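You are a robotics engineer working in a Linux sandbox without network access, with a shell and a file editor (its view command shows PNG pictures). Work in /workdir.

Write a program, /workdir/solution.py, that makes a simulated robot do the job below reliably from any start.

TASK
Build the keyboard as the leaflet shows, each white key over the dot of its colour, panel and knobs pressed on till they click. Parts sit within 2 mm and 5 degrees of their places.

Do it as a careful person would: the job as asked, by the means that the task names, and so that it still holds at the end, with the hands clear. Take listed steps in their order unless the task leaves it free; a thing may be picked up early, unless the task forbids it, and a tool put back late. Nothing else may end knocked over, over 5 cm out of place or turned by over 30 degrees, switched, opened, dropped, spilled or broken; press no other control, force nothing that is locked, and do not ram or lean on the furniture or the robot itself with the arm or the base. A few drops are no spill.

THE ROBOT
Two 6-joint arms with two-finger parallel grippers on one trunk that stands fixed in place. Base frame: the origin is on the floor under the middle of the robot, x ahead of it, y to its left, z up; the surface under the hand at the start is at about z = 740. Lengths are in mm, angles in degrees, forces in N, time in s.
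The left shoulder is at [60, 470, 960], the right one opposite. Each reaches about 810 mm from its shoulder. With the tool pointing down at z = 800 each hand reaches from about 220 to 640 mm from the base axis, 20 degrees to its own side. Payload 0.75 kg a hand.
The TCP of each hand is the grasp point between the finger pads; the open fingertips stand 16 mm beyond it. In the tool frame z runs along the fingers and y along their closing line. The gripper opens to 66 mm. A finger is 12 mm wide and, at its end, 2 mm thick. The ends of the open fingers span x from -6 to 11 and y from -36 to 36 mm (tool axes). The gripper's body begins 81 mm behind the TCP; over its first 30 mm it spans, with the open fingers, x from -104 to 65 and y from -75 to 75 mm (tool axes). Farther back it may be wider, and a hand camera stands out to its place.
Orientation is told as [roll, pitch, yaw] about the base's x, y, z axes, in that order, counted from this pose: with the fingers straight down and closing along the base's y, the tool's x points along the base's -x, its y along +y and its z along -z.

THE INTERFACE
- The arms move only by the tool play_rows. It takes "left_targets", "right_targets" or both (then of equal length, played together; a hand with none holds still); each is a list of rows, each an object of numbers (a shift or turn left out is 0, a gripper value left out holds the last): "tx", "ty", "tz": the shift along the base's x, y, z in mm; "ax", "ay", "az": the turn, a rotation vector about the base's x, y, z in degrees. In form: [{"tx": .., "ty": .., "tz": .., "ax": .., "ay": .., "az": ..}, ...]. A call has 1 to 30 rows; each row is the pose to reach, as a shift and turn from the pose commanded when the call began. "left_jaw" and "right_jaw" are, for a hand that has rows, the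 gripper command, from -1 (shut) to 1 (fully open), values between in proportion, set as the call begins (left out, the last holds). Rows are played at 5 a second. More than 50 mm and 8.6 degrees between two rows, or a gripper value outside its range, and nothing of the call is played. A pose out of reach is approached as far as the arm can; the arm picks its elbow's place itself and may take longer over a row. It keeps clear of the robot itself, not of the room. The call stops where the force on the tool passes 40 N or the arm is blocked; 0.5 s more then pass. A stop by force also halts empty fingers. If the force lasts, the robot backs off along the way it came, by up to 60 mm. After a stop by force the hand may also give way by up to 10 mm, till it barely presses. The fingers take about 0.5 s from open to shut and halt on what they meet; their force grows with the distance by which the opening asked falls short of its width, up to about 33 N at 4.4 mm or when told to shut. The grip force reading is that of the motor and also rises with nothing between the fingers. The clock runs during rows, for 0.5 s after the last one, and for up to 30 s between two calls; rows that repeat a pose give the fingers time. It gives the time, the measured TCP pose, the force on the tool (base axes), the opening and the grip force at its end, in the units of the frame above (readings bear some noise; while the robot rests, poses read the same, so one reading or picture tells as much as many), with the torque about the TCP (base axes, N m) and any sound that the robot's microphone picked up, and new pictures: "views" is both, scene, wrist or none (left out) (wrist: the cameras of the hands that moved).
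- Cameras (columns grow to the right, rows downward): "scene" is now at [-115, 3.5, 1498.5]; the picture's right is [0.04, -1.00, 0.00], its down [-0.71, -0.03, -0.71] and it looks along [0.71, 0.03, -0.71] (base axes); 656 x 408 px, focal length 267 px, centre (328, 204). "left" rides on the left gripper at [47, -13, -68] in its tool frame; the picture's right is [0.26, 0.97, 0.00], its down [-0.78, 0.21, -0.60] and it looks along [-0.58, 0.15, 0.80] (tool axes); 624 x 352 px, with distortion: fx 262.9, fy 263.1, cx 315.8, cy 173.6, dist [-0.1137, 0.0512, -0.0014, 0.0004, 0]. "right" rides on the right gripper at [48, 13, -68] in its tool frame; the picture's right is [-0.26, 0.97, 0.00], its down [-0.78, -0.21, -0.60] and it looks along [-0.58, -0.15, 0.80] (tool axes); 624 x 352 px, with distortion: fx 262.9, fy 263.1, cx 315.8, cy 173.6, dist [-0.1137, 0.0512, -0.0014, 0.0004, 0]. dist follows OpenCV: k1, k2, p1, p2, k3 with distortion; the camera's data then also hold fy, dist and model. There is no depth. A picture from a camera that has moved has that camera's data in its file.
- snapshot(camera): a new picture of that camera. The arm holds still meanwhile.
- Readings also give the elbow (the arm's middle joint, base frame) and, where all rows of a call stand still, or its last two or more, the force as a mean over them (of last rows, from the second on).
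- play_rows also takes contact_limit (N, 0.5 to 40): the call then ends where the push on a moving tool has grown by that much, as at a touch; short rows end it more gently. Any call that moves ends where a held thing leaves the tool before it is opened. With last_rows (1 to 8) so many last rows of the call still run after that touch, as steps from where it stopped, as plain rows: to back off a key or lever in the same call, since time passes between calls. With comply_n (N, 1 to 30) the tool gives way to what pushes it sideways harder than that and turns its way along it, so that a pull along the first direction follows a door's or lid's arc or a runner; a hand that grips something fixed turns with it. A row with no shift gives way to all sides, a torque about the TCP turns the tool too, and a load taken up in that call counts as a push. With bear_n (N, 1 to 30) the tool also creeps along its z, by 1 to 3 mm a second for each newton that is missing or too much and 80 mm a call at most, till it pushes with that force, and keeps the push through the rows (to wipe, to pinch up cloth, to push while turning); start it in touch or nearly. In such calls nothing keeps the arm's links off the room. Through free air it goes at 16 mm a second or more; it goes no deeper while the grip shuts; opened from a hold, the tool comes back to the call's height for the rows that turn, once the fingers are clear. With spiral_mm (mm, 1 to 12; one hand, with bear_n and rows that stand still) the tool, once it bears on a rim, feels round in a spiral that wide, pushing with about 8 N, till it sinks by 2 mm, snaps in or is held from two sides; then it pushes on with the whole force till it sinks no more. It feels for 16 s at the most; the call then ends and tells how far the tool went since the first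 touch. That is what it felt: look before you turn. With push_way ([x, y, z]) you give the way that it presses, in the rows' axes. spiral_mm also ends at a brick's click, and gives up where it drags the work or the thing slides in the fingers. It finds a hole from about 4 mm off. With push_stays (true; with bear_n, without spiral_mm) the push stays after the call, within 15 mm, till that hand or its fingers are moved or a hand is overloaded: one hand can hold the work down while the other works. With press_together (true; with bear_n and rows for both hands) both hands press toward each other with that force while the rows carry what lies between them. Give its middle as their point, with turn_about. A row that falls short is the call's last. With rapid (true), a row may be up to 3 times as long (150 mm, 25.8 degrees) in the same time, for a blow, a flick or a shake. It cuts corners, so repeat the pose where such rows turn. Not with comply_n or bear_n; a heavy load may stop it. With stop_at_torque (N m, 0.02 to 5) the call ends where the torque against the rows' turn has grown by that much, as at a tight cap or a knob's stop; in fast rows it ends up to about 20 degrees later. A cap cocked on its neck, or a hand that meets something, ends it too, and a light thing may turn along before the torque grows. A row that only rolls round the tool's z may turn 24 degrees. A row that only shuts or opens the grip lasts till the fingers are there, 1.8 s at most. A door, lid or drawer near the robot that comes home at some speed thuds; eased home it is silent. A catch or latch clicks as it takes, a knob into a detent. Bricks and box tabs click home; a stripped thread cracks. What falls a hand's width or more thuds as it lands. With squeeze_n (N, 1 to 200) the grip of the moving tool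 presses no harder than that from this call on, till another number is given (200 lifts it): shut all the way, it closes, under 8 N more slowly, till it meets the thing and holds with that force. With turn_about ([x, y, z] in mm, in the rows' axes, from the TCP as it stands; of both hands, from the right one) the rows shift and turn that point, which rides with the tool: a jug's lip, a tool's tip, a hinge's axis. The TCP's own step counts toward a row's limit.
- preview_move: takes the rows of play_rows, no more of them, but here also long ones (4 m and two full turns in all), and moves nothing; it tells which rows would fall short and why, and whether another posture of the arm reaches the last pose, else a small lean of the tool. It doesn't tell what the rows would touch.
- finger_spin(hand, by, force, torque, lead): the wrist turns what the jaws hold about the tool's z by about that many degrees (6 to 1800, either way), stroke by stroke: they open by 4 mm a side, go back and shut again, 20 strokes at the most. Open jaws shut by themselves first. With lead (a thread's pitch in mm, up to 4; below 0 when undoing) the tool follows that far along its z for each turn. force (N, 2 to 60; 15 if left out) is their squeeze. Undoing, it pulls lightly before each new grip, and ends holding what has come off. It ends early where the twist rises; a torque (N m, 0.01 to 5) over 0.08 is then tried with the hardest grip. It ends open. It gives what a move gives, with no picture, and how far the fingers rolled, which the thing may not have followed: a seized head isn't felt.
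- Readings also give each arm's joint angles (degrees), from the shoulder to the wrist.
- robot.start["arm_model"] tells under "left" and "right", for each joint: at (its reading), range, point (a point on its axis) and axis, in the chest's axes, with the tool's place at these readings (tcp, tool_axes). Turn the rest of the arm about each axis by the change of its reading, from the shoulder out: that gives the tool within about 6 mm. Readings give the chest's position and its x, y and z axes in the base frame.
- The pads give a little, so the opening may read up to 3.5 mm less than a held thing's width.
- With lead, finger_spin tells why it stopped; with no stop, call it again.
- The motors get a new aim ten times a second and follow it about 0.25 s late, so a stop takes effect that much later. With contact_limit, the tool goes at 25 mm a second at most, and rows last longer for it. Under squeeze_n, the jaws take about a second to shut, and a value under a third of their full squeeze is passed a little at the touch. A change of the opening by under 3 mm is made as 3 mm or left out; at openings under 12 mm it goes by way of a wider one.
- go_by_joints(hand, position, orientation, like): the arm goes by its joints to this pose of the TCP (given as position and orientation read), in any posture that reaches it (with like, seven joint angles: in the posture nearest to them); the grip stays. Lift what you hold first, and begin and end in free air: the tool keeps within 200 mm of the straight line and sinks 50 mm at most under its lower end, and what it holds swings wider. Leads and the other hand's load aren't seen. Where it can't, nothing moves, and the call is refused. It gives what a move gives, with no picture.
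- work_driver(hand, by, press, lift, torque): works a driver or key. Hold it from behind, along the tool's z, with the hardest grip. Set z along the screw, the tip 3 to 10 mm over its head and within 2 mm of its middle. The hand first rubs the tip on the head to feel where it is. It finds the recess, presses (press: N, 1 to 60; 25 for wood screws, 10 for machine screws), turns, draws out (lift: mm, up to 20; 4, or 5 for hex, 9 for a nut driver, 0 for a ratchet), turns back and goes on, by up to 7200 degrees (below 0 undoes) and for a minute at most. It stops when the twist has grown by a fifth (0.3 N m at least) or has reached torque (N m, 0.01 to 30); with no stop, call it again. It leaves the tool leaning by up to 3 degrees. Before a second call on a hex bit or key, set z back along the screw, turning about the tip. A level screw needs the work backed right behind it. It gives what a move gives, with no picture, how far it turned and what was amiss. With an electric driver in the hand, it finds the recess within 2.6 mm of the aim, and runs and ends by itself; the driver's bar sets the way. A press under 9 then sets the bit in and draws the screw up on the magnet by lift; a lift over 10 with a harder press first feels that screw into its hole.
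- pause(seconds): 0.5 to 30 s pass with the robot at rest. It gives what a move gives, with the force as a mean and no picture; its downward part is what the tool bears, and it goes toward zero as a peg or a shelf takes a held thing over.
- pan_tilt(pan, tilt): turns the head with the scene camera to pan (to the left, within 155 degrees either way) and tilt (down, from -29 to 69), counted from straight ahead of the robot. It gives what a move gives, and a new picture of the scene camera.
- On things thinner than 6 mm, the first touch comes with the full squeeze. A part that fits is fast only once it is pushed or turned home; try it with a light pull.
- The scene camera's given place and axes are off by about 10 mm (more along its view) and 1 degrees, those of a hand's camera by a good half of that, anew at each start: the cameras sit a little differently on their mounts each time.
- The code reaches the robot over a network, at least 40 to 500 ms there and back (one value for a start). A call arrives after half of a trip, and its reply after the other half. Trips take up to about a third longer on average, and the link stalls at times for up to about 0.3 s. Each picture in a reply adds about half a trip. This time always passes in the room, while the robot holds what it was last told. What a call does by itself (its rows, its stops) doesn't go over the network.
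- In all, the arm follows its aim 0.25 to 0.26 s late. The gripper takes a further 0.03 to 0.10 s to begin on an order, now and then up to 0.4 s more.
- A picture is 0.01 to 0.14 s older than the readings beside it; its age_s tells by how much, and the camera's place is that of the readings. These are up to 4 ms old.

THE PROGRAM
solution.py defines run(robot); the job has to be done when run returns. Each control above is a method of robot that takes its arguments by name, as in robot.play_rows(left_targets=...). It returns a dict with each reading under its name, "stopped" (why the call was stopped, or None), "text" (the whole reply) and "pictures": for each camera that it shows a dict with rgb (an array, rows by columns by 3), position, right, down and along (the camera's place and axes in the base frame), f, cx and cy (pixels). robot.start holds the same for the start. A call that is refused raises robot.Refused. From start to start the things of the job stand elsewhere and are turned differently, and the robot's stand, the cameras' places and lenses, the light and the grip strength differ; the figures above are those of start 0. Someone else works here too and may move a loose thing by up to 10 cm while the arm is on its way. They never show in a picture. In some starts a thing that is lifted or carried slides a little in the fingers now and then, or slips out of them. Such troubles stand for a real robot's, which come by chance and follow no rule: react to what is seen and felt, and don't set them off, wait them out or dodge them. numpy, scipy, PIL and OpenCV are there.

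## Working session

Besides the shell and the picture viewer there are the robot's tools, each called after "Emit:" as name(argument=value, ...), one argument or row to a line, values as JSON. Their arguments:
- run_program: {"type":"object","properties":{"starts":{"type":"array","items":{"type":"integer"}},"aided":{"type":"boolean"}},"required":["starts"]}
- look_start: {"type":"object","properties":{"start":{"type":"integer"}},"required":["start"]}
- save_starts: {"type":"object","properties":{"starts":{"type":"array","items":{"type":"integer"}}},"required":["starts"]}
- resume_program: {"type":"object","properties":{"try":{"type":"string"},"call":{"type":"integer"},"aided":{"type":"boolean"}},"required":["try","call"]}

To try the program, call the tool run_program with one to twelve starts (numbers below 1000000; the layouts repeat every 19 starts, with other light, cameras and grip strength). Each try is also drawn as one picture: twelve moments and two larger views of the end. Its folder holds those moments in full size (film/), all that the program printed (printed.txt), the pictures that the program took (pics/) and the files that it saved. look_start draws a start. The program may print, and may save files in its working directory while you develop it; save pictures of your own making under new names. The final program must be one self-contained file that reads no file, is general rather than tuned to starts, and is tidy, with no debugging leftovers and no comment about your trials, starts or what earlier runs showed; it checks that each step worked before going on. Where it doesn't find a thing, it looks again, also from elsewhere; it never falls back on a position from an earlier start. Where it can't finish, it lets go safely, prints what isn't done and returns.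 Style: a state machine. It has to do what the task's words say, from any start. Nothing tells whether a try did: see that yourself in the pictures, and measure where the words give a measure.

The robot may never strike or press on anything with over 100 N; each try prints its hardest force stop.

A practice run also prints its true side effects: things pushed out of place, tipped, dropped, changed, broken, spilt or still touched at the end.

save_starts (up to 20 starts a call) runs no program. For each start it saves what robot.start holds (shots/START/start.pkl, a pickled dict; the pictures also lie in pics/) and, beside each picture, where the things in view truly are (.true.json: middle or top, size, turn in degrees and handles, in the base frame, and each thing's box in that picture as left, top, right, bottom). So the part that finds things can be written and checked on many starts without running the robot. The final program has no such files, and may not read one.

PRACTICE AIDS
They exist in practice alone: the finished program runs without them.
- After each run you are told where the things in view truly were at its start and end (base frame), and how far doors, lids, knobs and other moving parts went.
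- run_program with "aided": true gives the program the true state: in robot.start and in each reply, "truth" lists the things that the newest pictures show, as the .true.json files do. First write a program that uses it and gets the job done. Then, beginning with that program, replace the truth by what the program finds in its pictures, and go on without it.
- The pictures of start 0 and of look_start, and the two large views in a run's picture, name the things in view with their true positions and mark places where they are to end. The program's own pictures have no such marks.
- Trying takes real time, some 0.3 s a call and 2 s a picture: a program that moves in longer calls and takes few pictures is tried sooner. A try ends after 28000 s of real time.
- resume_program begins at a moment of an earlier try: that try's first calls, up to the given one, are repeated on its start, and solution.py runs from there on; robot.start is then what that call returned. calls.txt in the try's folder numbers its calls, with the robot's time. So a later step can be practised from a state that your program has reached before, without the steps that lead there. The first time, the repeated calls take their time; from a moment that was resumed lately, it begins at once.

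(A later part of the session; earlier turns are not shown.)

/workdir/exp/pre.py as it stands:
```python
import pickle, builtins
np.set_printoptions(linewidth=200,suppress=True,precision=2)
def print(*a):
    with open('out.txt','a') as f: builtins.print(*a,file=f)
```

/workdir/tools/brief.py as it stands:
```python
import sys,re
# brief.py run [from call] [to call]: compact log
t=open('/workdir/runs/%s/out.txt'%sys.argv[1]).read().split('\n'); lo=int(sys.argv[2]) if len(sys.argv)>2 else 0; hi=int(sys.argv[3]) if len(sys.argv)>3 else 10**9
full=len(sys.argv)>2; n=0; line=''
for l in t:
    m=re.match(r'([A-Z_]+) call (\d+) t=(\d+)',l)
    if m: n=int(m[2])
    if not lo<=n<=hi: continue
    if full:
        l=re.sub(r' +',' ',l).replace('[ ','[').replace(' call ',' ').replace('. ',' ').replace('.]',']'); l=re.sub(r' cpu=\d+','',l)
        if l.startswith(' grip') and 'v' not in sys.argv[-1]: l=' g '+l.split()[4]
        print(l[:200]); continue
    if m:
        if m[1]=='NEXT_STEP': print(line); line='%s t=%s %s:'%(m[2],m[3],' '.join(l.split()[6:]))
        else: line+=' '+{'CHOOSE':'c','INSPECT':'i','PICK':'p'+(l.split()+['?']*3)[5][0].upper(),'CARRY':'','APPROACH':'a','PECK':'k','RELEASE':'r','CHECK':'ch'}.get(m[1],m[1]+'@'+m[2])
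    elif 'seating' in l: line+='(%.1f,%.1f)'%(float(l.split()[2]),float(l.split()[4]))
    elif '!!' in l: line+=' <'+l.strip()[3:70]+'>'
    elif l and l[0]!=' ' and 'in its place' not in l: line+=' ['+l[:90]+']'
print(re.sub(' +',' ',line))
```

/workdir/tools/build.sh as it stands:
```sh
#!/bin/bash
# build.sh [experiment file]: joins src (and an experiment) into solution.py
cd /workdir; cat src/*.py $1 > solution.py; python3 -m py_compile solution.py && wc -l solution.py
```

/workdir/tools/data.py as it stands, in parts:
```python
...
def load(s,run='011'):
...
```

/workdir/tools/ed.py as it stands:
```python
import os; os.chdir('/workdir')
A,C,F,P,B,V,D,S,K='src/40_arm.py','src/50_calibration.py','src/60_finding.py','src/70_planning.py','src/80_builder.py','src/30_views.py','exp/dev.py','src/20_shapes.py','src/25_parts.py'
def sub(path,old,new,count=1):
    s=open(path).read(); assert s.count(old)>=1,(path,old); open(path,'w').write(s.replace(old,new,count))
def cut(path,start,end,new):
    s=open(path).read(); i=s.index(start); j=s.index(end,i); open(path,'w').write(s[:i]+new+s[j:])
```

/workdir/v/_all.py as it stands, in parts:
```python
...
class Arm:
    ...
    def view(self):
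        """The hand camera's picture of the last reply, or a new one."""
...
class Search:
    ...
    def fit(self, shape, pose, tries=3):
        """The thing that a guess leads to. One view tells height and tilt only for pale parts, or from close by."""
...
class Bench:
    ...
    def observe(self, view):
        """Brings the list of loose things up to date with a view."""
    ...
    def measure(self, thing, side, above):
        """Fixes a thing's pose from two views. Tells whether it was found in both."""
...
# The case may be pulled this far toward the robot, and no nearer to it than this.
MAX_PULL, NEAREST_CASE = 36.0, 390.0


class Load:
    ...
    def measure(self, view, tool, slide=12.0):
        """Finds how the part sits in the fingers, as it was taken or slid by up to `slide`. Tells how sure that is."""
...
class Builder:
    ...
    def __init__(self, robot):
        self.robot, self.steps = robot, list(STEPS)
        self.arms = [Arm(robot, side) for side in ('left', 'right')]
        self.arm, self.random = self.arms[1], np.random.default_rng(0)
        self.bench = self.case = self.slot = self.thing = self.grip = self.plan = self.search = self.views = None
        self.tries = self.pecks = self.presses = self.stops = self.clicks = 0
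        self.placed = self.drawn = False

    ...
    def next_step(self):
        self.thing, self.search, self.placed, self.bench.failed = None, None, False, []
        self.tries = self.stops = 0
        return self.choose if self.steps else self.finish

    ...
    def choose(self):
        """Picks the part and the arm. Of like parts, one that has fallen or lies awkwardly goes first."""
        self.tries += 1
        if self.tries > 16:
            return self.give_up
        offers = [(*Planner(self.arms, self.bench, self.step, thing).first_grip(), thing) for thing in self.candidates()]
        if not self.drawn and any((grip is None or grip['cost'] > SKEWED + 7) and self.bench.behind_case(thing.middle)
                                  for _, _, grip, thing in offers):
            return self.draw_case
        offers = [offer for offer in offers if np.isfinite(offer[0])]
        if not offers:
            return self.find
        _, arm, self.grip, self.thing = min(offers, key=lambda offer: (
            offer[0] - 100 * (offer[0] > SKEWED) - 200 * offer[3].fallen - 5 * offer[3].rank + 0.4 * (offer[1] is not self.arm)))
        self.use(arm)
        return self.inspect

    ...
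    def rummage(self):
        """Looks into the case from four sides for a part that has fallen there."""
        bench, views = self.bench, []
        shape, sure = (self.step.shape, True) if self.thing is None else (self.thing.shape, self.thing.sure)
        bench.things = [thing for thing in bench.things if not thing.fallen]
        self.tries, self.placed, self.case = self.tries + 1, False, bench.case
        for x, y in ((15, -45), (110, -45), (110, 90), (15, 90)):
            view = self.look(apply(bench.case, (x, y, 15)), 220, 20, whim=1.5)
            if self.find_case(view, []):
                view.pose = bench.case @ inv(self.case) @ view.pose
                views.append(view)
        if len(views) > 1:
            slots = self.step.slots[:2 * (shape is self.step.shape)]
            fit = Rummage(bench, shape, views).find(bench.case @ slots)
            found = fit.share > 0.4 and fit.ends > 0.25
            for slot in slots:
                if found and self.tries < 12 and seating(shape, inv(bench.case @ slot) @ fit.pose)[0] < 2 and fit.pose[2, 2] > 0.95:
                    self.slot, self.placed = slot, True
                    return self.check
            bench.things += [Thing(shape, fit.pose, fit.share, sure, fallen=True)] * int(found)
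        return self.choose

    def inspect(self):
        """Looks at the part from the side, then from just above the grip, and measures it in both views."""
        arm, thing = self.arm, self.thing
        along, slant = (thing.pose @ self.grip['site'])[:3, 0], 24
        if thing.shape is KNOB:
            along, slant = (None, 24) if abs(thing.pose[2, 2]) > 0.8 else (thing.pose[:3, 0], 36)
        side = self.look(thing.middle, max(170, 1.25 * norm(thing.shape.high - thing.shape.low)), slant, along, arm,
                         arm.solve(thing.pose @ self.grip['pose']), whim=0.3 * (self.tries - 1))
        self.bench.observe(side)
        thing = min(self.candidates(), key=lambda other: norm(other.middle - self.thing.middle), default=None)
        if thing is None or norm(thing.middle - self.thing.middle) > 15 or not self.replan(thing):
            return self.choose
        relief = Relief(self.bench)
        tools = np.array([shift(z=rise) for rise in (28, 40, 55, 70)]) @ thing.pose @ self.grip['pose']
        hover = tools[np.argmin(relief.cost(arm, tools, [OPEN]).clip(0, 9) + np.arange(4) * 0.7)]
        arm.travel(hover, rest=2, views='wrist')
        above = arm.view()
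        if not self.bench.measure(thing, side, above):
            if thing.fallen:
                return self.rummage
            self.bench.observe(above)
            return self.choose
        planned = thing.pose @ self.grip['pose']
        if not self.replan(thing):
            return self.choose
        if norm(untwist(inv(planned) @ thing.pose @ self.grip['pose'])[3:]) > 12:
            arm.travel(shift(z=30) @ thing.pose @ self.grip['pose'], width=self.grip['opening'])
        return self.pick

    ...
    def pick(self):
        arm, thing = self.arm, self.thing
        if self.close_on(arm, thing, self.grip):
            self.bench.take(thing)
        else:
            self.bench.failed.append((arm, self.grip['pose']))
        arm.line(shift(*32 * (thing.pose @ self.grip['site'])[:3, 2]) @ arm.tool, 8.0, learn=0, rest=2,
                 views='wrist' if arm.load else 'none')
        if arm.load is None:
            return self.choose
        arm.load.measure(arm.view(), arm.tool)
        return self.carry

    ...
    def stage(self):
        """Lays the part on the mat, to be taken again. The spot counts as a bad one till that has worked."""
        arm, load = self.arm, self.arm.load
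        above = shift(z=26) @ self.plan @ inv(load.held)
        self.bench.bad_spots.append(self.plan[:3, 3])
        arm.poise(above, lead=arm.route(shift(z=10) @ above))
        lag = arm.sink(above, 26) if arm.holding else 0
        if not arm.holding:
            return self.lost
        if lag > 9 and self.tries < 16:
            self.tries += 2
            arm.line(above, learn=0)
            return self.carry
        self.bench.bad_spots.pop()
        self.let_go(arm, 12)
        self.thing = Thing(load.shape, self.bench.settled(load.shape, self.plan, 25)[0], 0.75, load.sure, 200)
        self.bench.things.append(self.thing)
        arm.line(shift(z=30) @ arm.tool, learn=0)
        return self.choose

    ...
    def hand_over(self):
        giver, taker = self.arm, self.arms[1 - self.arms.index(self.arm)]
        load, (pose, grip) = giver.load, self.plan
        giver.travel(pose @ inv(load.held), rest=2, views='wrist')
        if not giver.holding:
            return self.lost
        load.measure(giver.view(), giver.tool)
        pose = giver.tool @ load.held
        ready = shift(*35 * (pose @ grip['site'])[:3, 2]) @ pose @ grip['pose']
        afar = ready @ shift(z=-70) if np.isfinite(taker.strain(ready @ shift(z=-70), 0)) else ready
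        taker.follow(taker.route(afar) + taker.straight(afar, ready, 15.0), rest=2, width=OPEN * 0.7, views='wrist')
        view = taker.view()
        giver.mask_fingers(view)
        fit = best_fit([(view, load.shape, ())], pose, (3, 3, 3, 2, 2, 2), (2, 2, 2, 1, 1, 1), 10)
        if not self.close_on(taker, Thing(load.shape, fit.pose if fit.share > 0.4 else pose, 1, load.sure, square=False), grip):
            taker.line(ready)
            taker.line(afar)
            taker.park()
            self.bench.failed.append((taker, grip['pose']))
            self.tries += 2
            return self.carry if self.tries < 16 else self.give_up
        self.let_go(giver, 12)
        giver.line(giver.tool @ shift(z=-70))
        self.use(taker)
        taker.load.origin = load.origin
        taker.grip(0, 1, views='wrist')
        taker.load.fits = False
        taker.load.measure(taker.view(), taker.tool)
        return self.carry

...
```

```bash
cd /workdir; cat exp/drop.py; cat tools/mkdrop.py; for s in 117 120 122 125 126 132; do python3 tools/brief.py 021_start$s | sed -E 's/\([-0-9.,]*\)//g' | cut -c1-700 | tail -n +2; echo; done
```

```text
CONFIG={(336.4, -248.6, 283.8, 59.3): (120, ('strip', 'wheel', 'knob'), ['strip', 'wheel', 'knob 1']), (345.7, -74.6, 345.9, 234.8): (122, ('red', 'orange', 'panel', 'knob'), ['red', 'orange', 'panel']), (314.0, -164.5, 333.2, 119.4): (126, ('green', 'black key 1', 'knob'), ['green', 'black key 1', 'knob 2']), (349.5, -53.3, 356.9, 219.3): (132, ('yellow', 'pink', 'knob'), ['pink']), (329.5, -130.7, 321.3, 148.3): (125, None, ['blue', 'black key 2', 'black key 4', 'wheel']), (334.1, -115.8, 319.9, 152.1): (117, None, ['yellow', 'teal', 'black key 3', 'panel', 'knob 2'])}
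DROPS=[]; RNG=[None]
def setup(robot):
    k=np.r_[robot.start['right_position'][:2],robot.start['left_position'][:2]]
    key=min(CONFIG,key=lambda c:norm(k-c)); b=Builder(robot)
    if norm(k-key)>2: return b
    s,want,drops=CONFIG[key]; DROPS[:]=drops; RNG[0]=np.random.default_rng(s)
    if want: b.steps=[x for x in STEPS if any(w in x.name for w in want)]
    return b
_approach=Builder.approach
def approach(self):
    hit=[d for d in DROPS if d in self.step.name]
    if not hit: return _approach(self)
    DROPS.remove(hit[0]); arm,r=self.arm,RNG[0]; self.case=self.bench.case; self.clicks=sum(a.clicks for a in self.arms)
    for _ in range(200):
        mid=apply(self.case,(r.uniform(0,135),r.uniform(-95,135),r.uniform(65,90))); P=self.case@self.slot
        P=shift(*mid)@turn('z',r.normal()*30)@turn('x',r.normal()*10)@turn('y',r.normal()*8)@frame((0,0,0),P[:3,:3])@shift(*-self.step.shape.middle)
        tool=P@inv(arm.load.held)
        if np.isfinite(Relief(self.bench).cost(arm,(shift(z=-10)@tool)[None],[OPEN]))[0]: break
    arm.travel(tool); print('DROP call',SPY[0].n,'t=0',fm(untwist(inv(self.case)@P),0)); arm.grip(OPEN,4); arm.grip(0,3)
    return self.lost
Builder.approach=approach
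_give_up=Builder.give_up
def give_up(self):
    if self.bench is None or len(self.steps)<2: return _give_up(self)
    _give_up(self); self.steps.pop(0); return self.next_step
Builder.give_up=give_up
"""mkdrop.py: writes exp/drop.py from CONFIG {start: (wanted steps or None, steps to drop)}"""
import pickle,sys
def make(CONFIG,extra=''):
    keys={}
    for s in CONFIG:
        st=pickle.load(open(f'/workdir/shots/{s}/start.pkl','rb')); keys[tuple(st['right_position'][:2])+tuple(st['left_position'][:2])]=(s,*CONFIG[s])
    open('/workdir/exp/drop.py','w').write('''
CONFIG=%r
DROPS=[]; RNG=[None]
def setup(robot):
    k=np.r_[robot.start['right_position'][:2],robot.start['left_position'][:2]]
    key=min(CONFIG,key=lambda c:norm(k-c)); b=Builder(robot)
    if norm(k-key)>2: return b
    s,want,drops=CONFIG[key]; DROPS[:]=drops; RNG[0]=np.random.default_rng(s)
    if want: b.steps=[x for x in STEPS if any(w in x.name for w in want)]
    return b
_approach=Builder.approach
def approach(self):
    hit=[d for d in DROPS if d in self.step.name]
    if not hit: return _approach(self)
    DROPS.remove(hit[0]); arm,r=self.arm,RNG[0]; self.case=self.bench.case; self.clicks=sum(a.clicks for a in self.arms)
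    for _ in range(200):
        mid=apply(self.case,(r.uniform(0,135),r.uniform(-95,135),r.uniform(65,90))); P=self.case@self.slot
        P=shift(*mid)@turn('z',r.normal()*30)@turn('x',r.normal()*10)@turn('y',r.normal()*8)@frame((0,0,0),P[:3,:3])@shift(*-self.step.shape.middle)
        tool=P@inv(arm.load.held)
        if np.isfinite(Relief(self.bench).cost(arm,(shift(z=-10)@tool)[None],[OPEN]))[0]: break
    arm.travel(tool); print('DROP call',SPY[0].n,'t=0',fm(untwist(inv(self.case)@P),0)); arm.grip(OPEN,4); arm.grip(0,3)
    return self.lost
Builder.approach=approach
_give_up=Builder.give_up
def give_up(self):
    if self.bench is None or len(self.steps)<2: return _give_up(self)
    _give_up(self); self.steps.pop(0); return self.next_step
Builder.give_up=give_up
'''%keys+extra)
41 t=171 contact strip: c i pR  a k k k k r ch DONE@72
72 t=247 red key: c i pL  a k r ch DONE@90
90 t=294 orange key: c i pR  a k r ch DONE@107
107 t=339 yellow key: c i pR  DROP@116 LOST@118 FIND@118 RUMMAGE@119 c i pR  a k k r ch DONE@144
144 t=443 green key: c i pR  a k r ch DONE@162
162 t=490 teal key: c i pL  STAGE@170 c i pR  DROP@187 LOST@189 FIND@189 RUMMAGE@190 c i pR  HAND_OVER@201  STAGE@211 c i pR  a k r ch DONE@232
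232 t=702 blue key: c i pR  STAGE@240 c i pR  a k k r ch DONE@269
269 t=799 purple key: c i pL  STAGE@277 c i pR  a k k r ch DONE@302
302 t=884 pink key: c i pR  a k r ch DONE@316
316 t=916 black key 1: c i pL c i c i c i c i pL  a k r ch DONE@352
352 t=1057 black key 2: c i pL  a k r ch DONE@368
368 t=1094 black key 3: c i pL  STAGE@376 c i pR  DROP@390 LOST@392 FIND@392 c i pL  STAGE@401 c i pR  a k r ch MEND@424 RUMMAGE@424 c i RUMMAGE@431 ch DONE@436
436 t=1326 black key 4: c FIND@436 c FIND@437 c FIND@438 c FIND@440 c i pL  HAND_OVER@449  STAGE@460 c i pR  a k r ch DONE@484
484 t=1476 black key 5: c FIND@484 c FIND@485 c FIND@486 c FIND@487 c FIND@489 c FIND@491 c FIND@492 c FIND@493 c FIND@494 c FIND@495 c FIND@496 c FIND@497 c FIND@498 c FIND@499 c FIND@501 c FIND@502 c GIVE_UP@503 [not done: black key 5, wheel, panel, knob 1, knob 2, knob 3]
503 t=1559 wheel: c i pR  STAGE@511 c i pL  a k k r ch DONE@536
536 t=1642 panel: c i pL  STAGE@546 c i pR  DROP@561 LOST@563 FIND@563 RUMMAGE@564 c i pR  a k r PRESS@582 <589 heard: snap> ch DONE@592
592 t=1800 knob 1: c i pR  a k k k r PRESS@614 <620 heard: snap> ch DONE@623
623 t=1866 knob 2: c i pR  DROP@632 LOST@634 FIND@634 c i pR  a k k k k k k k k r PRESS@679 <686 heard: snap> ch DONE@689
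689 t=2015 knob 3: c FIND@689 RUMMAGE@713 c i c i pL  STAGE@730 c i pR  a k k r PRESS@756 <763 heard: snap> ch DONE@766
766 t=2263 : FINISH@766 END@767

44 t=193 contact strip: c i pR  DROP@52 LOST@54 FIND@54 RUMMAGE@55 c FIND@59 RUMMAGE@76 c FIND@81 RUMMAGE@86 c FIND@90 c FIND@91 c FIND@92 c FIND@94 c FIND@95 c FIND@97 c FIND@98 c FIND@99 c FIND@100 c FIND@101 c GIVE_UP@102 [not done: contact strip, wheel, knob 1, knob 2, knob 3]
102 t=483 wheel: c i pR  DROP@111 LOST@113 FIND@113 RUMMAGE@114 c i RUMMAGE@120 c i pR c i RUMMAGE@134 c i RUMMAGE@140 c i RUMMAGE@146 c i RUMMAGE@152 c i RUMMAGE@158 c i RUMMAGE@164 c GIVE_UP@168 [not done: wheel, knob 1, knob 2, knob 3]
168 t=753 knob 1: c i pR  DROP@176 LOST@178 FIND@178 c i pR  a k k k k r PRESS@206 <213 heard: snap> ch DONE@216
216 t=868 knob 2: c i pR STAGE@224 c i c i pL STAGE@240 <244 left hand out of reach, approached as far as the arm can: row 5> [stopped: out of reach] BACK_OFF@244 STAGE@245 <249 left hand out of reach, approached as far as the arm can: row 7> [stopped: out of reach] BACK_OFF@249 STAGE@250 <252 left hand out of reach, approached as far as the arm can: row 8> [stopped: out of reach] BACK_OFF@252 STAGE@253 <255 left hand out of reach, approached as far as the arm can: row 8> [stopped: out of reach] BACK_OFF@255 STAGE@256 <258 left hand out of reach, approached as far as the arm can: row 8> [stopped: out of reach] BACK_OFF@258 STAGE@259 <262 left hand out of reach, approached as far as the arm c

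46 t=197 red key: c i pL  DROP@56 LOST@58 FIND@58 c i pL  a k r ch DONE@77
77 t=280 orange key: c i pR  DROP@86 LOST@88 FIND@88 RUMMAGE@89 c i pR  HAND_OVER@100 <107 stopped in row 1 (right hand): the held thing left the tool; th> [stopped: stopped in row 1 (right hand): the held thing left the tool; the commanded pose i] BACK_OFF@107  LOST@108 FIND@108 c i pR  a k k r ch DONE@131
131 t=434 panel: c i pL  DROP@140 LOST@142 FIND@142 RUMMAGE@143 c i pR <156 stopped in row 5 (right hand): the held thing left the tool; th> [stopped: stopped in row 5 (right hand): the held thing left the tool; the commanded pose i] BACK_OFF@156 LOST@156 FIND@156 RUMMAGE@157 c i pR  a k r PRESS@176 <182 heard: snap> ch DONE@185
185 t=589 knob 1: c i pR  a k k k k k r PRESS@216 <222 heard: snap> ch DONE@225
225 t=671 knob 2: c i pR  a k r PRESS@239 <246 heard: snap> ch DONE@249
249 t=721 knob 3: c i pR STAGE@257 c i pL STAGE@271 <272 left hand out of reach, approached as far as the arm can: row 2> [stopped: out of reach] BACK_OFF@272 STAGE@273 <274 left hand out of reach, approached as far as the arm can: row 8> [stopped: out of reach] BACK_OFF@274 STAGE@275 <276 left hand out of reach, approached as far as the arm can: row 8> [stopped: out of reach] BACK_OFF@276 STAGE@277 <278 left hand out of reach, approached as far as the arm can: row 8> [stopped: out of reach] BACK_OFF@278 STAGE@279 <280 left hand out of reach, approached as far as the arm can: row 8> [stopped: out of reach] BACK_OFF@280 STAGE@281 <282 left hand out of reach, approached as far as the arm can: 

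39 t=159 contact strip: c i pR  a k r ch DONE@54
54 t=204 red key: c i pL  STAGE@64 c i pL  a k r ch DONE@85
85 t=289 orange key: c i pR  a k r ch DONE@102
102 t=332 yellow key: c i pL  STAGE@110 c i pL  HAND_OVER@122  STAGE@132 c i pR  a k r ch DONE@154
154 t=466 green key: c i pR  a k r ch DONE@172
172 t=518 teal key: c i pL  HAND_OVER@180  STAGE@191 c i pR  a k r ch DONE@213
213 t=627 blue key: c i pR  DROP@222 LOST@224 FIND@224 RUMMAGE@225 c i pR  a k r ch DONE@245
245 t=708 purple key: c i pL  STAGE@253 c i pR  a k r ch DONE@275
275 t=786 pink key: c i pR  a k k r ch DONE@293
293 t=822 black key 1: c i pR c i c i pL  a k r ch DONE@322
322 t=917 black key 2: c i pL  STAGE@330 c i pR  DROP@345 LOST@347 FIND@347 c i pL  STAGE@356 c i pR  a k k k k r ch DONE@395
395 t=1114 black key 3: c i pL  STAGE@403 c i pR  a k r ch DONE@424
424 t=1196 black key 4: c i c i c i c FIND@431 c FIND@432 RUMMAGE@432 c i pR  DROP@445 LOST@447 FIND@447 c FIND@448 RUMMAGE@448 c i pR  a k r ch DONE@467
467 t=1365 black key 5: c FIND@467 c FIND@468 c FIND@469 c FIND@470 c FIND@471 c FIND@473 c FIND@475 c FIND@476 c FIND@477 c FIND@478 c FIND@479 c FIND@480 c FIND@481 c FIND@482 c FIND@483 c FIND@484 c GIVE_UP@486 [not done: black key 5, wheel, panel, knob 1, knob 2, knob 3]
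486 t=1458 wheel: c i pR  STAGE@494 c i pL  DROP@509 LOST@511 FIND@511 RUMMAGE@512 c i pL  a k r ch DONE@533
533 t=1589 panel: c i pL  STAGE@543 c i pR  a k r PRESS@566 <572 heard: snap> ch DONE@575
575 t=1692 knob 1: c i pR  a k r PRESS@590 <596 heard: snap> ch DONE@599
599 t=1741 knob 2: c i pR  a k k k k k k r PRESS@641 <647 heard: snap> ch DONE@650
650 t=1841 knob 3: c i pR  a k k r PRESS@668 <676 heard: snap> ch DONE@679
679 t=1901 : FINISH@679 END@680

45 t=183 green key: c i pR  DROP@54 LOST@56 FIND@56 c i pR  a k k r ch DONE@78
78 t=274 black key 1: c i pR  DROP@88 LOST@90 FIND@90 c i pL  a k r ch DONE@107
107 t=359 knob 1: c i pR  a k k k r PRESS@132 <138 heard: snap> ch DONE@141
141 t=436 knob 2: c i pR  DROP@149 LOST@151 FIND@151 c i c i c i pR  STAGE@163 c i pR  STAGE@175 c i pR  a k k k k r PRESS@208 <214 heard: snap> ch DONE@217
217 t=633 knob 3: c FIND@217 RUMMAGE@236 c i pR  STAGE@248 c i pR  STAGE@260 c i pR  STAGE@272 c i pR  a k k r PRESS@299 <305 heard: snap> ch DONE@308
308 t=920 : FINISH@308 END@309

46 t=193 yellow key: c i <48 left hand out of reach, approached as far as the arm can: row 18> [stopped: out of reach] BACK_OFF@48 c i pL  HAND_OVER@57  STAGE@68 c i pR  a k r ch DONE@91
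91 t=329 pink key: c i pR  DROP@99 LOST@101 FIND@101 RUMMAGE@102 c i pR  a k k r ch DONE@124
124 t=413 knob 1: c i pR c i c i pR  a k k k k r PRESS@161 <166 heard: snap> ch DONE@169
169 t=516 knob 2: c i pR  a k k r PRESS@189 <195 heard: snap> ch DONE@198
198 t=579 knob 3: c i pR STAGE@206 c i pR STAGE@218 <221 right hand out of reach, approached as far as the arm can: row > [stopped: out of reach] BACK_OFF@221 STAGE@222 <223 right hand out of reach, approached as far as the arm can: row > [stopped: out of reach] BACK_OFF@223 STAGE@224 <225 right hand out of reach, approached as far as the arm can: row > [stopped: out of reach] BACK_OFF@225 STAGE@226 <227 right hand out of reach, approached as far as the arm can: row > [stopped: out of reach] BACK_OFF@227 STAGE@228 <229 right hand out of reach, approached as far as the arm can: row > [stopped: out of reach] BACK_OFF@229 STAGE@230 <231 right hand out of reach, approached as far as the arm can:
```

```bash
cd /workdir && python3 - <<'EOF'
import sys; sys.path.insert(0,'tools')
from ed import *
sub(B,"self.tries = self.pecks = self.presses = self.stops = self.clicks = 0","self.tries = self.rummages = self.pecks = self.presses = self.stops = self.clicks = 0")
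sub(B,"        self.tries = self.stops = 0\n","        self.tries = self.rummages = self.stops = 0\n")
sub(B,"if self.tries > 16:","if self.tries > MAX_TRIES:")
sub(B,"if lag > 9 and self.tries < 16:","if lag > 9 and self.tries < MAX_TRIES:")
sub(B,"return self.carry if self.tries < 16 else","return self.carry if self.tries < MAX_TRIES else")
sub(B,"MAX_PULL, NEAREST_CASE = 36.0, 390.0\n","MAX_PULL, NEAREST_CASE = 36.0, 390.0\nMAX_TRIES = 24\n")
sub(B,'''        """Looks into the case from four sides for a part that has fallen there."""''','''        """Looks into the case from four sides for a part that has fallen there. In the end a faint trace will do."""''')
sub(B,"self.tries, self.placed, self.case = self.tries + 1, False, bench.case","self.tries, self.rummages, self.placed, self.case = self.tries + 1, self.rummages + 1, False, bench.case")
sub(B,'''            found = fit.share > 0.4 and fit.ends > 0.25
''','''            found = fit.share > 0.4 and fit.ends > 0.25 or self.rummages % 3 == 0 and fit.share > 0.2
''')
sub(B,"if found and self.tries < 12 and seating","if found and self.rummages < 5 and seating")
sub(B,'''        if not self.bench.measure(thing, side, above):
            if thing.fallen:
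                return self.rummage
            self.bench.observe(above)
            return self.choose
''','''        if not self.bench.measure(thing, side, above):
            if not thing.fallen:
                self.bench.observe(above)
                return self.choose
            if self.rummages < 2:
                return self.rummage
''')
sub(B,'''        if arm.load is None:
            return self.choose
        arm.load.measure(arm.view(), arm.tool)''','''        if arm.load is None:
            return self.rummage if thing.fallen else self.choose
        arm.load.measure(arm.view(), arm.tool)''')
EOF
tools/build.sh "exp/pre.py exp/dev.py"; rm -rf v/src_026; cp -r src v/src_026; python3 -c "print([ (l,152+l) for l in (6,8,12,18,14,13,17,9,0,4,5)])"
```

```text
2349 solution.py
[(6, 158), (8, 160), (12, 164), (18, 170), (14, 166), (13, 165), (17, 169), (9, 161), (0, 152), (4, 156), (5, 157)]
```

Emit:
run_program(
  starts=[158,160,164,170,166,165,169,161,152,157],
)

```text
start 158: the program ran to its end; ended at 1727 s after 644 calls; force stops 0; side effects: none; picture: runs/026_start158/film.png
truly, at the start (base frame, mm): red dot piano key middle [355.0, 170.0, 757.0], turned -93.0 degrees; black piano key middle [305.0, -16.0, 762.0], turned 176.0 degrees; orange dot piano key middle [355.0, -335.0, 757.0], turned -90.0 degrees; black piano key middle [487.0, 98.0, 762.0], turned -92.0 degrees; yellow dot piano key middle [355.0, 60.0, 757.0], turned -87.0 degrees; green dot piano key middle [380.0, -465.0, 757.0], turned 105.0 degrees; black piano key middle [487.0, 141.0, 762.0], turned -91.0 degrees; teal dot piano key middle [350.0, 258.0, 757.0], turned -143.0 degrees; black piano key middle [458.0, 243.0, 762.0], turned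 98.0 degrees; blue dot piano key middle [355.0, -390.0, 757.0], turned -90.0 degrees; black piano key middle [501.0, 338.0, 753.0], turned -118.0 degrees; purple dot piano key middle [355.0, 115.0, 757.0], turned -87.0 degrees; pink dot piano key middle [503.0, -326.0, 757.0], turned -154.0 degrees; contact strip middle [580.0, -360.0, 761.0], turned -90.0 degrees; modulation wheel middle [494.0, -430.0, 771.0], turned -90.0 degrees; control panel middle [577.0, 140.0, 761.0], turned -90.0 degrees
truly, at the end (base frame, mm): red dot piano key middle [439.0, -50.0, 777.0], turned -90.0 degrees; black piano key middle [463.0, -60.0, 782.0], turned -90.0 degrees; orange dot piano key middle [438.0, -74.0, 777.0], turned -90.0 degrees; black piano key middle [463.0, -130.0, 782.0], turned -90.0 degrees; yellow dot piano key middle [438.0, -98.0, 777.0], turned -90.0 degrees; green dot piano key middle [439.0, -121.0, 777.0], turned -90.0 degrees; black piano key middle [462.0, -157.0, 782.0], turned -90.0 degrees; teal dot piano key middle [438.0, -145.0, 777.0], turned -90.0 degrees; black piano key middle [463.0, -88.0, 782.0], turned -90.0 degrees; blue dot piano key middle [438.0, -168.0, 777.0], turned -90.0 degrees; black piano key middle [462.0, -184.0, 782.0], turned -90.0 degrees; purple dot piano key middle [438.0, -192.0, 777.0], turned -90.0 degrees; pink dot piano key middle [438.0, -215.0, 777.0], turned -90.0 degrees; modulation wheel middle [424.0, -10.0, 783.0], turned 90.0 degrees; control panel middle [508.0, -133.0, 791.0], turned -90.0 degrees; ribbed knob middle [518.0, -73.0, 805.0], turned 108.0 degrees

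start 160: the program ran to its end; ended at 1350 s after 517 calls; force stops 0; side effects: none; picture: runs/026_start160/film.png
truly, at the start (base frame, mm): red dot piano key middle [355.0, 400.0, 748.0], turned 101.0 degrees; black piano key middle [487.0, 155.0, 762.0], turned -88.0 degrees; orange dot piano key middle [355.0, -235.0, 757.0], turned -90.0 degrees; black piano key middle [487.0, 198.0, 762.0], turned -92.0 degrees; yellow dot piano key middle [355.0, 160.0, 757.0], turned -87.0 degrees; green dot piano key middle [393.0, -334.0, 757.0], turned 75.0 degrees; black piano key middle [487.0, 266.0, 762.0], turned 126.0 degrees; teal dot piano key middle [468.0, 324.0, 757.0], turned -97.0 degrees; black piano key middle [340.0, 310.0, 762.0], turned -82.0 degrees; blue dot piano key middle [447.0, -436.0, 748.0], turned 130.0 degrees; black piano key middle [474.0, 443.0, 753.0], turned -175.0 degrees; purple dot piano key middle [355.0, 215.0, 757.0], turned -87.0 degrees; pink dot piano key middle [355.0, -180.0, 757.0], turned -89.0 degrees; contact strip middle [580.0, -260.0, 761.0], turned -90.0 degrees; modulation wheel middle [495.0, -330.0, 771.0], turned -90.0 degrees; control panel middle [577.0, 240.0, 761.0], turned -90.0 degrees
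truly, at the end (base frame, mm): red dot piano key middle [439.0, 50.0, 777.0], turned -90.0 degrees; black piano key middle [464.0, -30.0, 782.0], turned -90.0 degrees; orange dot piano key middle [439.0, 26.0, 777.0], turned -90.0 degrees; black piano key middle [464.0, -56.0, 782.0], turned -90.0 degrees; yellow dot piano key middle [439.0, 2.0, 777.0], turned -90.0 degrees; green dot piano key middle [440.0, -21.0, 777.0], turned -90.0 degrees; black piano key middle [465.0, 12.0, 782.0], turned -90.0 degrees; teal dot piano key middle [439.0, -44.0, 777.0], turned -90.0 degrees; black piano key middle [464.0, -83.0, 782.0], turned -90.0 degrees; blue dot piano key middle [439.0, -68.0, 777.0], turned -90.0 degrees; black piano key middle [464.0, 40.0, 782.0], turned -90.0 degrees; purple dot piano key middle [440.0, -91.0, 777.0], turned -90.0 degrees; pink dot piano key middle [440.0, -115.0, 777.0], turned -90.0 degrees; contact strip middle [464.0, -32.0, 763.0], turned -90.0 degrees; modulation wheel middle [425.0, 90.0, 783.0], turned -90.0 degrees; control panel middle [510.0, -33.0, 791.0], turned -90.0 degrees

start 164: the program ran to its end; ended at 1675 s after 585 calls; force stops 0; side effects: none; picture: runs/026_start164/film.png
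truly, at the start (base frame, mm): red dot piano key middle [405.0, 220.0, 757.0], turned -93.0 degrees; black piano key middle [325.0, -67.0, 762.0], turned 69.0 degrees; orange dot piano key middle [405.0, -285.0, 757.0], turned -90.0 degrees; black piano key middle [537.0, 148.0, 762.0], turned -92.0 degrees; yellow dot piano key middle [330.0, 78.0, 757.0], turned -34.0 degrees; green dot piano key middle [427.0, -416.0, 757.0], turned -71.0 degrees; black piano key middle [538.0, 191.0, 762.0], turned -91.0 degrees; teal dot piano key middle [405.0, 275.0, 757.0], turned -93.0 degrees; black piano key middle [466.0, 403.0, 753.0], turned -162.0 degrees; blue dot piano key middle [405.0, -340.0, 757.0], turned -90.0 degrees; black piano key middle [521.0, 296.0, 762.0], turned 147.0 degrees; purple dot piano key middle [405.0, 165.0, 757.0], turned -87.0 degrees; pink dot piano key middle [405.0, -230.0, 757.0], turned -89.0 degrees; contact strip middle [630.0, -310.0, 761.0], turned -90.0 degrees; modulation wheel middle [545.0, -380.0, 771.0], turned -90.0 degrees; control panel middle [627.0, 190.0, 761.0], turned -90.0 degrees
truly, at the end (base frame, mm): red dot piano key middle [489.0, -1.0, 777.0], turned -90.0 degrees; black piano key middle [514.0, -38.0, 782.0], turned -90.0 degrees; orange dot piano key middle [489.0, -25.0, 777.0], turned -90.0 degrees; black piano key middle [514.0, -107.0, 782.0], turned -90.0 degrees; yellow dot piano key middle [489.0, -48.0, 777.0], turned -90.0 degrees; green dot piano key middle [489.0, -71.0, 777.0], turned -91.0 degrees; black piano key middle [514.0, -80.0, 782.0], turned -90.0 degrees; teal dot piano key middle [489.0, -95.0, 777.0], turned -90.0 degrees; black piano key middle [514.0, -134.0, 782.0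], turned -90.0 degrees; blue dot piano key middle [489.0, -119.0, 777.0], turned -90.0 degrees; black piano key middle [514.0, -11.0, 782.0], turned -90.0 degrees; purple dot piano key middle [489.0, -142.0, 777.0], turned -90.0 degrees; pink dot piano key middle [489.0, -166.0, 777.0], turned -90.0 degrees; modulation wheel middle [475.0, 39.0, 783.0], turned -90.0 degrees; control panel middle [559.0, -83.0, 791.0], turned -90.0 degrees; ribbed knob middle [569.0, -143.0, 805.0], turned 14.0 degrees

start 170: the program ran to its end; ended at 1682 s after 594 calls; force stops 0; side effects: none; picture: runs/026_start170/film.png
truly, at the start (base frame, mm): red dot piano key middle [341.0, 275.0, 757.0], turned 100.0 degrees; black piano key middle [487.0, 155.0, 762.0], turned -88.0 degrees; orange dot piano key middle [412.0, -242.0, 757.0], turned 101.0 degrees; black piano key middle [487.0, 198.0, 762.0], turned -92.0 degrees; yellow dot piano key middle [250.0, 118.0, 751.0], turned 176.0 degrees; green dot piano key middle [355.0, -345.0, 757.0], turned -89.0 degrees; black piano key middle [482.0, 434.0, 753.0], turned -89.0 degrees; teal dot piano key middle [355.0, 325.0, 757.0], turned -93.0 degrees; black piano key middle [535.0, 385.0, 753.0], turned -61.0 degrees; blue dot piano key middle [355.0, -290.0, 757.0], turned -90.0 degrees; black piano key middle [325.0, 387.0, 758.0], turned 48.0 degrees; purple dot piano key middle [355.0, 215.0, 757.0], turned -87.0 degrees; pink dot piano key middle [302.0, -172.0, 757.0], turned -170.0 degrees; contact strip middle [580.0, -260.0, 761.0], turned -90.0 degrees; modulation wheel middle [494.0, -330.0, 771.0], turned -90.0 degrees; control panel middle [577.0, 240.0, 761.0], turned -90.0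 degrees
truly, at the end (base frame, mm): red dot piano key middle [439.0, 51.0, 777.0], turned -90.0 degrees; black piano key middle [463.0, -27.0, 782.0], turned -90.0 degrees; orange dot piano key middle [439.0, 28.0, 777.0], turned -90.0 degrees; black piano key middle [464.0, -54.0, 782.0], turned -91.0 degrees; yellow dot piano key middle [440.0, 5.0, 777.0], turned -90.0 degrees; green dot piano key middle [439.0, -19.0, 777.0], turned -90.0 degrees; black piano key middle [463.0, -81.0, 782.0], turned -90.0 degrees; teal dot piano key middle [439.0, -42.0, 777.0], turned -90.0 degrees; black piano key middle [464.0, 42.0, 782.0], turned -90.0 degrees; blue dot piano key middle [439.0, -66.0, 777.0], turned -90.0 degrees; black piano key middle [464.0, 14.0, 782.0], turned -90.0 degrees; purple dot piano key middle [439.0, -89.0, 777.0], turned -90.0 degrees; pink dot piano key middle [439.0, -113.0, 777.0], turned -90.0 degrees; contact strip middle [464.0, -31.0, 763.0], turned -90.0 degrees; modulation wheel middle [425.0, 91.0, 783.0], turned -91.0 degrees; control panel middle [509.0, -31.0, 791.0], turned -90.0 degrees

start 166: the program ran to its end; ended at 1374 s after 528 calls; force stops 0; side effects: none; picture: runs/026_start166/film.png
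truly, at the start (base frame, mm): red dot piano key middle [423.0, 355.0, 757.0], turned -48.0 degrees; black piano key middle [537.0, 155.0, 762.0], turned -88.0 degrees; orange dot piano key middle [405.0, -235.0, 757.0], turned -90.0 degrees; black piano key middle [537.0, 198.0, 762.0], turned -92.0 degrees; yellow dot piano key middle [336.0, 116.0, 757.0], turned 47.0 degrees; green dot piano key middle [405.0, -345.0, 757.0], turned -89.0 degrees; black piano key middle [537.0, 241.0, 762.0], turned -91.0 degrees; teal dot piano key middle [599.0, 371.0, 752.0], turned 86.0 degrees; black piano key middle [537.0, 284.0, 762.0], turned -88.0 degrees; blue dot piano key middle [386.0, -426.0, 748.0], turned -75.0 degrees; black piano key middle [537.0, 327.0, 762.0], turned -92.0 degrees; purple dot piano key middle [405.0, 215.0, 757.0], turned -87.0 degrees; pink dot piano key middle [405.0, -180.0, 757.0], turned -89.0 degrees; contact strip middle [630.0, -260.0, 761.0], turned -90.0 degrees; modulation wheel middle [544.0, -330.0, 771.0], turned -90.0 degrees; control panel middle [627.0, 240.0, 761.0], turned -90.0 degrees
truly, at the end (base frame, mm): red dot piano key middle [489.0, 48.0, 777.0], turned -90.0 degrees; black piano key middle [513.0, -31.0, 782.0], turned -90.0 degrees; orange dot piano key middle [489.0, 24.0, 777.0], turned -90.0 degrees; black piano key middle [513.0, 10.0, 782.0], turned -90.0 degrees; yellow dot piano key middle [489.0, 1.0, 777.0], turned -90.0 degrees; green dot piano key middle [489.0, -22.0, 777.0], turned -90.0 degrees; black piano key middle [513.0, -85.0, 782.0], turned -90.0 degrees; teal dot piano key middle [488.0, -47.0, 777.0], turned -90.0 degrees; black piano key middle [514.0, 38.0, 782.0], turned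 -91.0 degrees; blue dot piano key middle [488.0, -70.0, 777.0], turned -90.0 degrees; black piano key middle [513.0, -58.0, 782.0], turned -90.0 degrees; purple dot piano key middle [488.0, -94.0, 777.0], turned -90.0 degrees; pink dot piano key middle [488.0, -117.0, 777.0], turned -90.0 degrees; modulation wheel middle [474.0, 88.0, 783.0], turned -90.0 degrees; control panel middle [559.0, -35.0, 791.0], turned -90.0 degrees; ribbed knob middle [568.0, -95.0, 805.0], turned 179.0 degrees

start 165: the program ran to its end; ended at 1580 s after 583 calls; force stops 0; side effects: none; picture: runs/026_start165/film.png
truly, at the start (base frame, mm): red dot piano key middle [405.0, 120.0, 757.0], turned -93.0 degrees; black piano key middle [340.0, -19.0, 762.0], turned 2.0 degrees; orange dot piano key middle [405.0, -385.0, 757.0], turned -90.0 degrees; black piano key middle [537.0, 48.0, 762.0], turned -92.0 degrees; yellow dot piano key middle [363.0, -164.0, 757.0], turned -22.0 degrees; green dot piano key middle [493.0, -498.0, 757.0], turned 179.0 degrees; black piano key middle [537.0, 91.0, 762.0], turned -91.0 degrees; teal dot piano key middle [396.0, 237.0, 748.0], turned 96.0 degrees; black piano key middle [429.0, 304.0, 753.0], turned 83.0 degrees; blue dot piano key middle [405.0, -440.0, 757.0], turned -90.0 degrees; black piano key middle [506.0, 228.0, 760.0], turned 26.0 degrees; purple dot piano key middle [405.0, 65.0, 757.0], turned -87.0 degrees; pink dot piano key middle [394.0, -552.0, 751.0], turned -89.0 degrees; contact strip middle [630.0, -410.0, 761.0], turned -90.0 degrees; modulation wheel middle [544.0, -480.0, 771.0], turned -90.0 degrees; control panel middle [627.0, 90.0, 761.0], turned -90.0 degrees
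truly, at the end (base frame, mm): red dot piano key middle [490.0, -101.0, 777.0], turned -90.0 degrees; black piano key middle [514.0, -110.0, 782.0], turned -90.0 degrees; orange dot piano key middle [489.0, -124.0, 777.0], turned -90.0 degrees; black piano key middle [514.0, -206.0, 782.0], turned -90.0 degrees; yellow dot piano key middle [490.0, -148.0, 777.0], turned -90.0 degrees; green dot piano key middle [489.0, -171.0, 777.0], turned -91.0 degrees; black piano key middle [514.0, -233.0, 782.0], turned -90.0 degrees; teal dot piano key middle [490.0, -194.0, 777.0], turned -90.0 degrees; black piano key middle [514.0, -138.0, 782.0], turned -91.0 degrees; blue dot piano key middle [489.0, -218.0, 777.0], turned -90.0 degrees; black piano key middle [514.0, -179.0, 782.0], turned -90.0 degrees; purple dot piano key middle [489.0, -241.0, 777.0], turned -90.0 degrees; pink dot piano key middle [489.0, -265.0, 777.0], turned -90.0 degrees; modulation wheel middle [476.0, -60.0, 783.0], turned 89.0 degrees; control panel middle [560.0, -183.0, 791.0], turned -90.0 degrees; ribbed knob middle [569.0, -183.0, 805.0], turned 83.0 degrees

start 169: the program ran to its end; ended at 1270 s after 491 calls; force stops 0; side effects: none; picture: runs/026_start169/film.png
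truly, at the start (base frame, mm): red dot piano key middle [447.0, 390.0, 748.0], turned 72.0 degrees; black piano key middle [355.0, 12.0, 762.0], turned -70.0 degrees; orange dot piano key middle [405.0, -285.0, 757.0], turned -90.0 degrees; black piano key middle [537.0, 148.0, 762.0], turned -92.0 degrees; yellow dot piano key middle [405.0, 110.0, 757.0], turned -87.0 degrees; green dot piano key middle [372.0, -445.0, 755.0], turned 121.0 degrees; black piano key middle [537.0, 191.0, 762.0], turned -91.0 degrees; teal dot piano key middle [380.0, 258.0, 757.0], turned 95.0 degrees; black piano key middle [607.0, 329.0, 746.0], turned 99.0 degrees; blue dot piano key middle [503.0, -279.0, 757.0], turned -168.0 degrees; black piano key middle [414.0, 209.0, 762.0], turned 106.0 degrees; purple dot piano key middle [405.0, 165.0, 757.0], turned -87.0 degrees; pink dot piano key middle [678.0, -348.0, 752.0], turned 2.0 degrees; contact strip middle [630.0, -310.0, 761.0], turned -90.0 degrees; modulation wheel middle [544.0, -380.0, 771.0], turned -90.0 degrees; control panel middle [627.0, 190.0, 761.0], turned -90.0 degrees
truly, at the end (base frame, mm): red dot piano key middle [489.0, 0.0, 777.0], turned -90.0 degrees; black piano key middle [355.0, 12.0, 762.0], turned -70.0 degrees; orange dot piano key middle [489.0, -24.0, 777.0], turned -90.0 degrees; black piano key middle [538.0, 148.0, 762.0], turned -92.0 degrees; yellow dot piano key middle [490.0, -47.0, 777.0], turned -90.0 degrees; green dot piano key middle [490.0, -70.0, 777.0], turned -90.0 degrees; black piano key middle [538.0, 191.0, 762.0], turned -91.0 degrees; teal dot piano key middle [489.0, -94.0, 777.0], turned -90.0 degrees; black piano key middle [607.0, 329.0, 746.0], turned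 86.0 degrees; blue dot piano key middle [490.0, -117.0, 777.0], turned -90.0 degrees; black piano key middle [414.0, 209.0, 762.0], turned 106.0 degrees; purple dot piano key middle [490.0, -141.0, 777.0], turned -90.0 degrees; pink dot piano key middle [677.0, -323.0, 748.0], turned 0.0 degrees; contact strip middle [514.0, -83.0, 763.0], turned -90.0 degrees; modulation wheel middle [544.0, -380.0, 771.0], turned -90.0 degrees; control panel middle [627.0, 190.0, 761.0], turned -90.0 degrees

start 161: the program ran to its end; ended at 1757 s after 634 calls; force stops 0; side effects: none; picture: runs/026_start161/film.png
truly, at the start (base frame, mm): red dot piano key middle [482.0, 414.0, 748.0], turned -21.0 degrees; black piano key middle [594.0, 103.0, 762.0], turned 88.0 degrees; orange dot piano key middle [417.0, -247.0, 757.0], turned 172.0 degrees; black piano key middle [576.0, 159.0, 762.0], turned 101.0 degrees; yellow dot piano key middle [455.0, 110.0, 757.0], turned -87.0 degrees; green dot piano key middle [455.0, -395.0, 757.0], turned -89.0 degrees; black piano key middle [587.0, 191.0, 762.0], turned -91.0 degrees; teal dot piano key middle [473.0, 243.0, 757.0], turned -133.0 degrees; black piano key middle [587.0, 234.0, 762.0], turned -88.0 degrees; blue dot piano key middle [455.0, -340.0, 757.0], turned -90.0 degrees; black piano key middle [560.0, 329.0, 760.0], turned -3.0 degrees; purple dot piano key middle [455.0, 165.0, 757.0], turned -87.0 degrees; pink dot piano key middle [483.0, -467.0, 748.0], turned -90.0 degrees; contact strip middle [680.0, -310.0, 761.0], turned -90.0 degrees; modulation wheel middle [595.0, -380.0, 771.0], turned -90.0 degrees; control panel middle [677.0, 190.0, 761.0], turned -90.0 degrees
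truly, at the end (base frame, mm): red dot piano key middle [539.0, -2.0, 777.0], turned -91.0 degrees; black piano key middle [564.0, -81.0, 782.0], turned -90.0 degrees; orange dot piano key middle [539.0, -25.0, 777.0], turned -90.0 degrees; black piano key middle [563.0, -39.0, 782.0], turned -90.0 degrees; yellow dot piano key middle [539.0, -49.0, 777.0], turned -90.0 degrees; green dot piano key middle [540.0, -72.0, 777.0], turned -90.0 degrees; black piano key middle [563.0, -12.0, 782.0], turned -90.0 degrees; teal dot piano key middle [539.0, -96.0, 777.0], turned -90.0 degrees; black piano key middle [564.0, -108.0, 782.0], turned -90.0 degrees; blue dot piano key middle [539.0, -120.0, 777.0], turned -90.0 degrees; black piano key middle [563.0, -135.0, 782.0], turned -90.0 degrees; purple dot piano key middle [539.0, -143.0, 777.0], turned -90.0 degrees; pink dot piano key middle [539.0, -166.0, 777.0], turned -90.0 degrees; modulation wheel middle [524.0, 39.0, 783.0], turned -90.0 degrees; control panel middle [609.0, -84.0, 791.0], turned -90.0 degrees; ribbed knob middle [619.0, -84.0, 805.0], turned -115.0 degrees

start 152: the program ran to its end; ended at 1526 s after 531 calls; force stops 0; side effects: none; picture: runs/026_start152/film.png
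truly, at the start (base frame, mm): red dot piano key middle [355.0, 170.0, 757.0], turned -93.0 degrees; black piano key middle [487.0, 55.0, 762.0], turned -88.0 degrees; orange dot piano key middle [312.0, -494.0, 755.0], turned 165.0 degrees; black piano key middle [487.0, 98.0, 762.0], turned -92.0 degrees; yellow dot piano key middle [583.0, -58.0, 757.0], turned -178.0 degrees; green dot piano key middle [450.0, -325.0, 757.0], turned 174.0 degrees; black piano key middle [356.0, 261.0, 762.0], turned -55.0 degrees; teal dot piano key middle [470.0, 326.0, 748.0], turned -6.0 degrees; black piano key middle [498.0, 225.0, 762.0], turned -110.0 degrees; blue dot piano key middle [438.0, -526.0, 748.0], turned -85.0 degrees; black piano key middle [338.0, 332.0, 753.0], turned 62.0 degrees; purple dot piano key middle [337.0, 104.0, 757.0], turned -85.0 degrees; pink dot piano key middle [355.0, -280.0, 757.0], turned -89.0 degrees; contact strip middle [580.0, -360.0, 761.0], turned -90.0 degrees; modulation wheel middle [495.0, -430.0, 771.0], turned -90.0 degrees; control panel middle [577.0, 140.0, 761.0], turned -90.0 degrees
truly, at the end (base frame, mm): red dot piano key middle [439.0, -50.0, 777.0], turned -90.0 degrees; black piano key middle [465.0, -87.0, 782.0], turned -90.0 degrees; orange dot piano key middle [439.0, -73.0, 777.0], turned -90.0 degrees; black piano key middle [464.0, -59.0, 782.0], turned -90.0 degrees; yellow dot piano key middle [440.0, -97.0, 777.0], turned -89.0 degrees; green dot piano key middle [440.0, -120.0, 777.0], turned -90.0 degrees; black piano key middle [465.0, -182.0, 782.0], turned -89.0 degrees; teal dot piano key middle [440.0, -144.0, 777.0], turned -90.0 degrees; black piano key middle [464.0, -128.0, 782.0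], turned -90.0 degrees; blue dot piano key middle [440.0, -167.0, 777.0], turned -90.0 degrees; black piano key middle [465.0, -155.0, 782.0], turned -90.0 degrees; purple dot piano key middle [440.0, -190.0, 777.0], turned -90.0 degrees; pink dot piano key middle [440.0, -214.0, 777.0], turned -90.0 degrees; modulation wheel middle [425.0, -9.0, 783.0], turned 91.0 degrees; control panel middle [510.0, -132.0, 791.0], turned -90.0 degrees; ribbed knob middle [519.0, -72.0, 805.0], turned 106.0 degrees

start 157: the program ran to its end; ended at 1465 s after 547 calls; force stops 0; side effects: none; picture: runs/026_start157/film.png
truly, at the start (base frame, mm): red dot piano key middle [405.0, 170.0, 757.0], turned -93.0 degrees; black piano key middle [350.0, -85.0, 762.0], turned -61.0 degrees; orange dot piano key middle [405.0, -335.0, 757.0], turned -90.0 degrees; black piano key middle [537.0, 98.0, 762.0], turned -92.0 degrees; yellow dot piano key middle [352.0, 68.0, 757.0], turned -91.0 degrees; green dot piano key middle [405.0, -445.0, 757.0], turned -89.0 degrees; black piano key middle [544.0, 308.0, 753.0], turned 25.0 degrees; teal dot piano key middle [405.0, 225.0, 757.0], turned -93.0 degrees; black piano key middle [549.0, 196.0, 762.0], turned -38.0 degrees; blue dot piano key middle [357.0, -397.0, 757.0], turned -92.0 degrees; black piano key middle [390.0, 330.0, 753.0], turned -47.0 degrees; purple dot piano key middle [405.0, 115.0, 757.0], turned -87.0 degrees; pink dot piano key middle [405.0, -280.0, 757.0], turned -89.0 degrees; contact strip middle [630.0, -360.0, 761.0], turned -90.0 degrees; modulation wheel middle [545.0, -430.0, 771.0], turned -90.0 degrees; control panel middle [627.0, 140.0, 761.0], turned -90.0 degrees
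truly, at the end (base frame, mm): red dot piano key middle [491.0, -51.0, 777.0], turned -91.0 degrees; black piano key middle [516.0, -60.0, 782.0], turned -91.0 degrees; orange dot piano key middle [491.0, -75.0, 777.0], turned -91.0 degrees; black piano key middle [514.0, -130.0, 782.0], turned -91.0 degrees; yellow dot piano key middle [490.0, -98.0, 777.0], turned -91.0 degrees; green dot piano key middle [490.0, -122.0, 777.0], turned -91.0 degrees; black piano key middle [514.0, -156.0, 782.0], turned -91.0 degrees; teal dot piano key middle [490.0, -145.0, 777.0], turned -91.0 degrees; black piano key middle [515.0, -88.0, 782.0], turned -91.0 degrees; blue dot piano key middle [489.0, -168.0, 777.0], turned -91.0 degrees; black piano key middle [514.0, -184.0, 782.0], turned -91.0 degrees; purple dot piano key middle [489.0, -192.0, 777.0], turned -91.0 degrees; pink dot piano key middle [489.0, -216.0, 777.0], turned -91.0 degrees; modulation wheel middle [477.0, -9.0, 783.0], turned 89.0 degrees; control panel middle [560.0, -134.0, 791.0], turned -91.0 degrees; ribbed knob middle [569.0, -194.0, 805.0], turned 154.0 degrees
```

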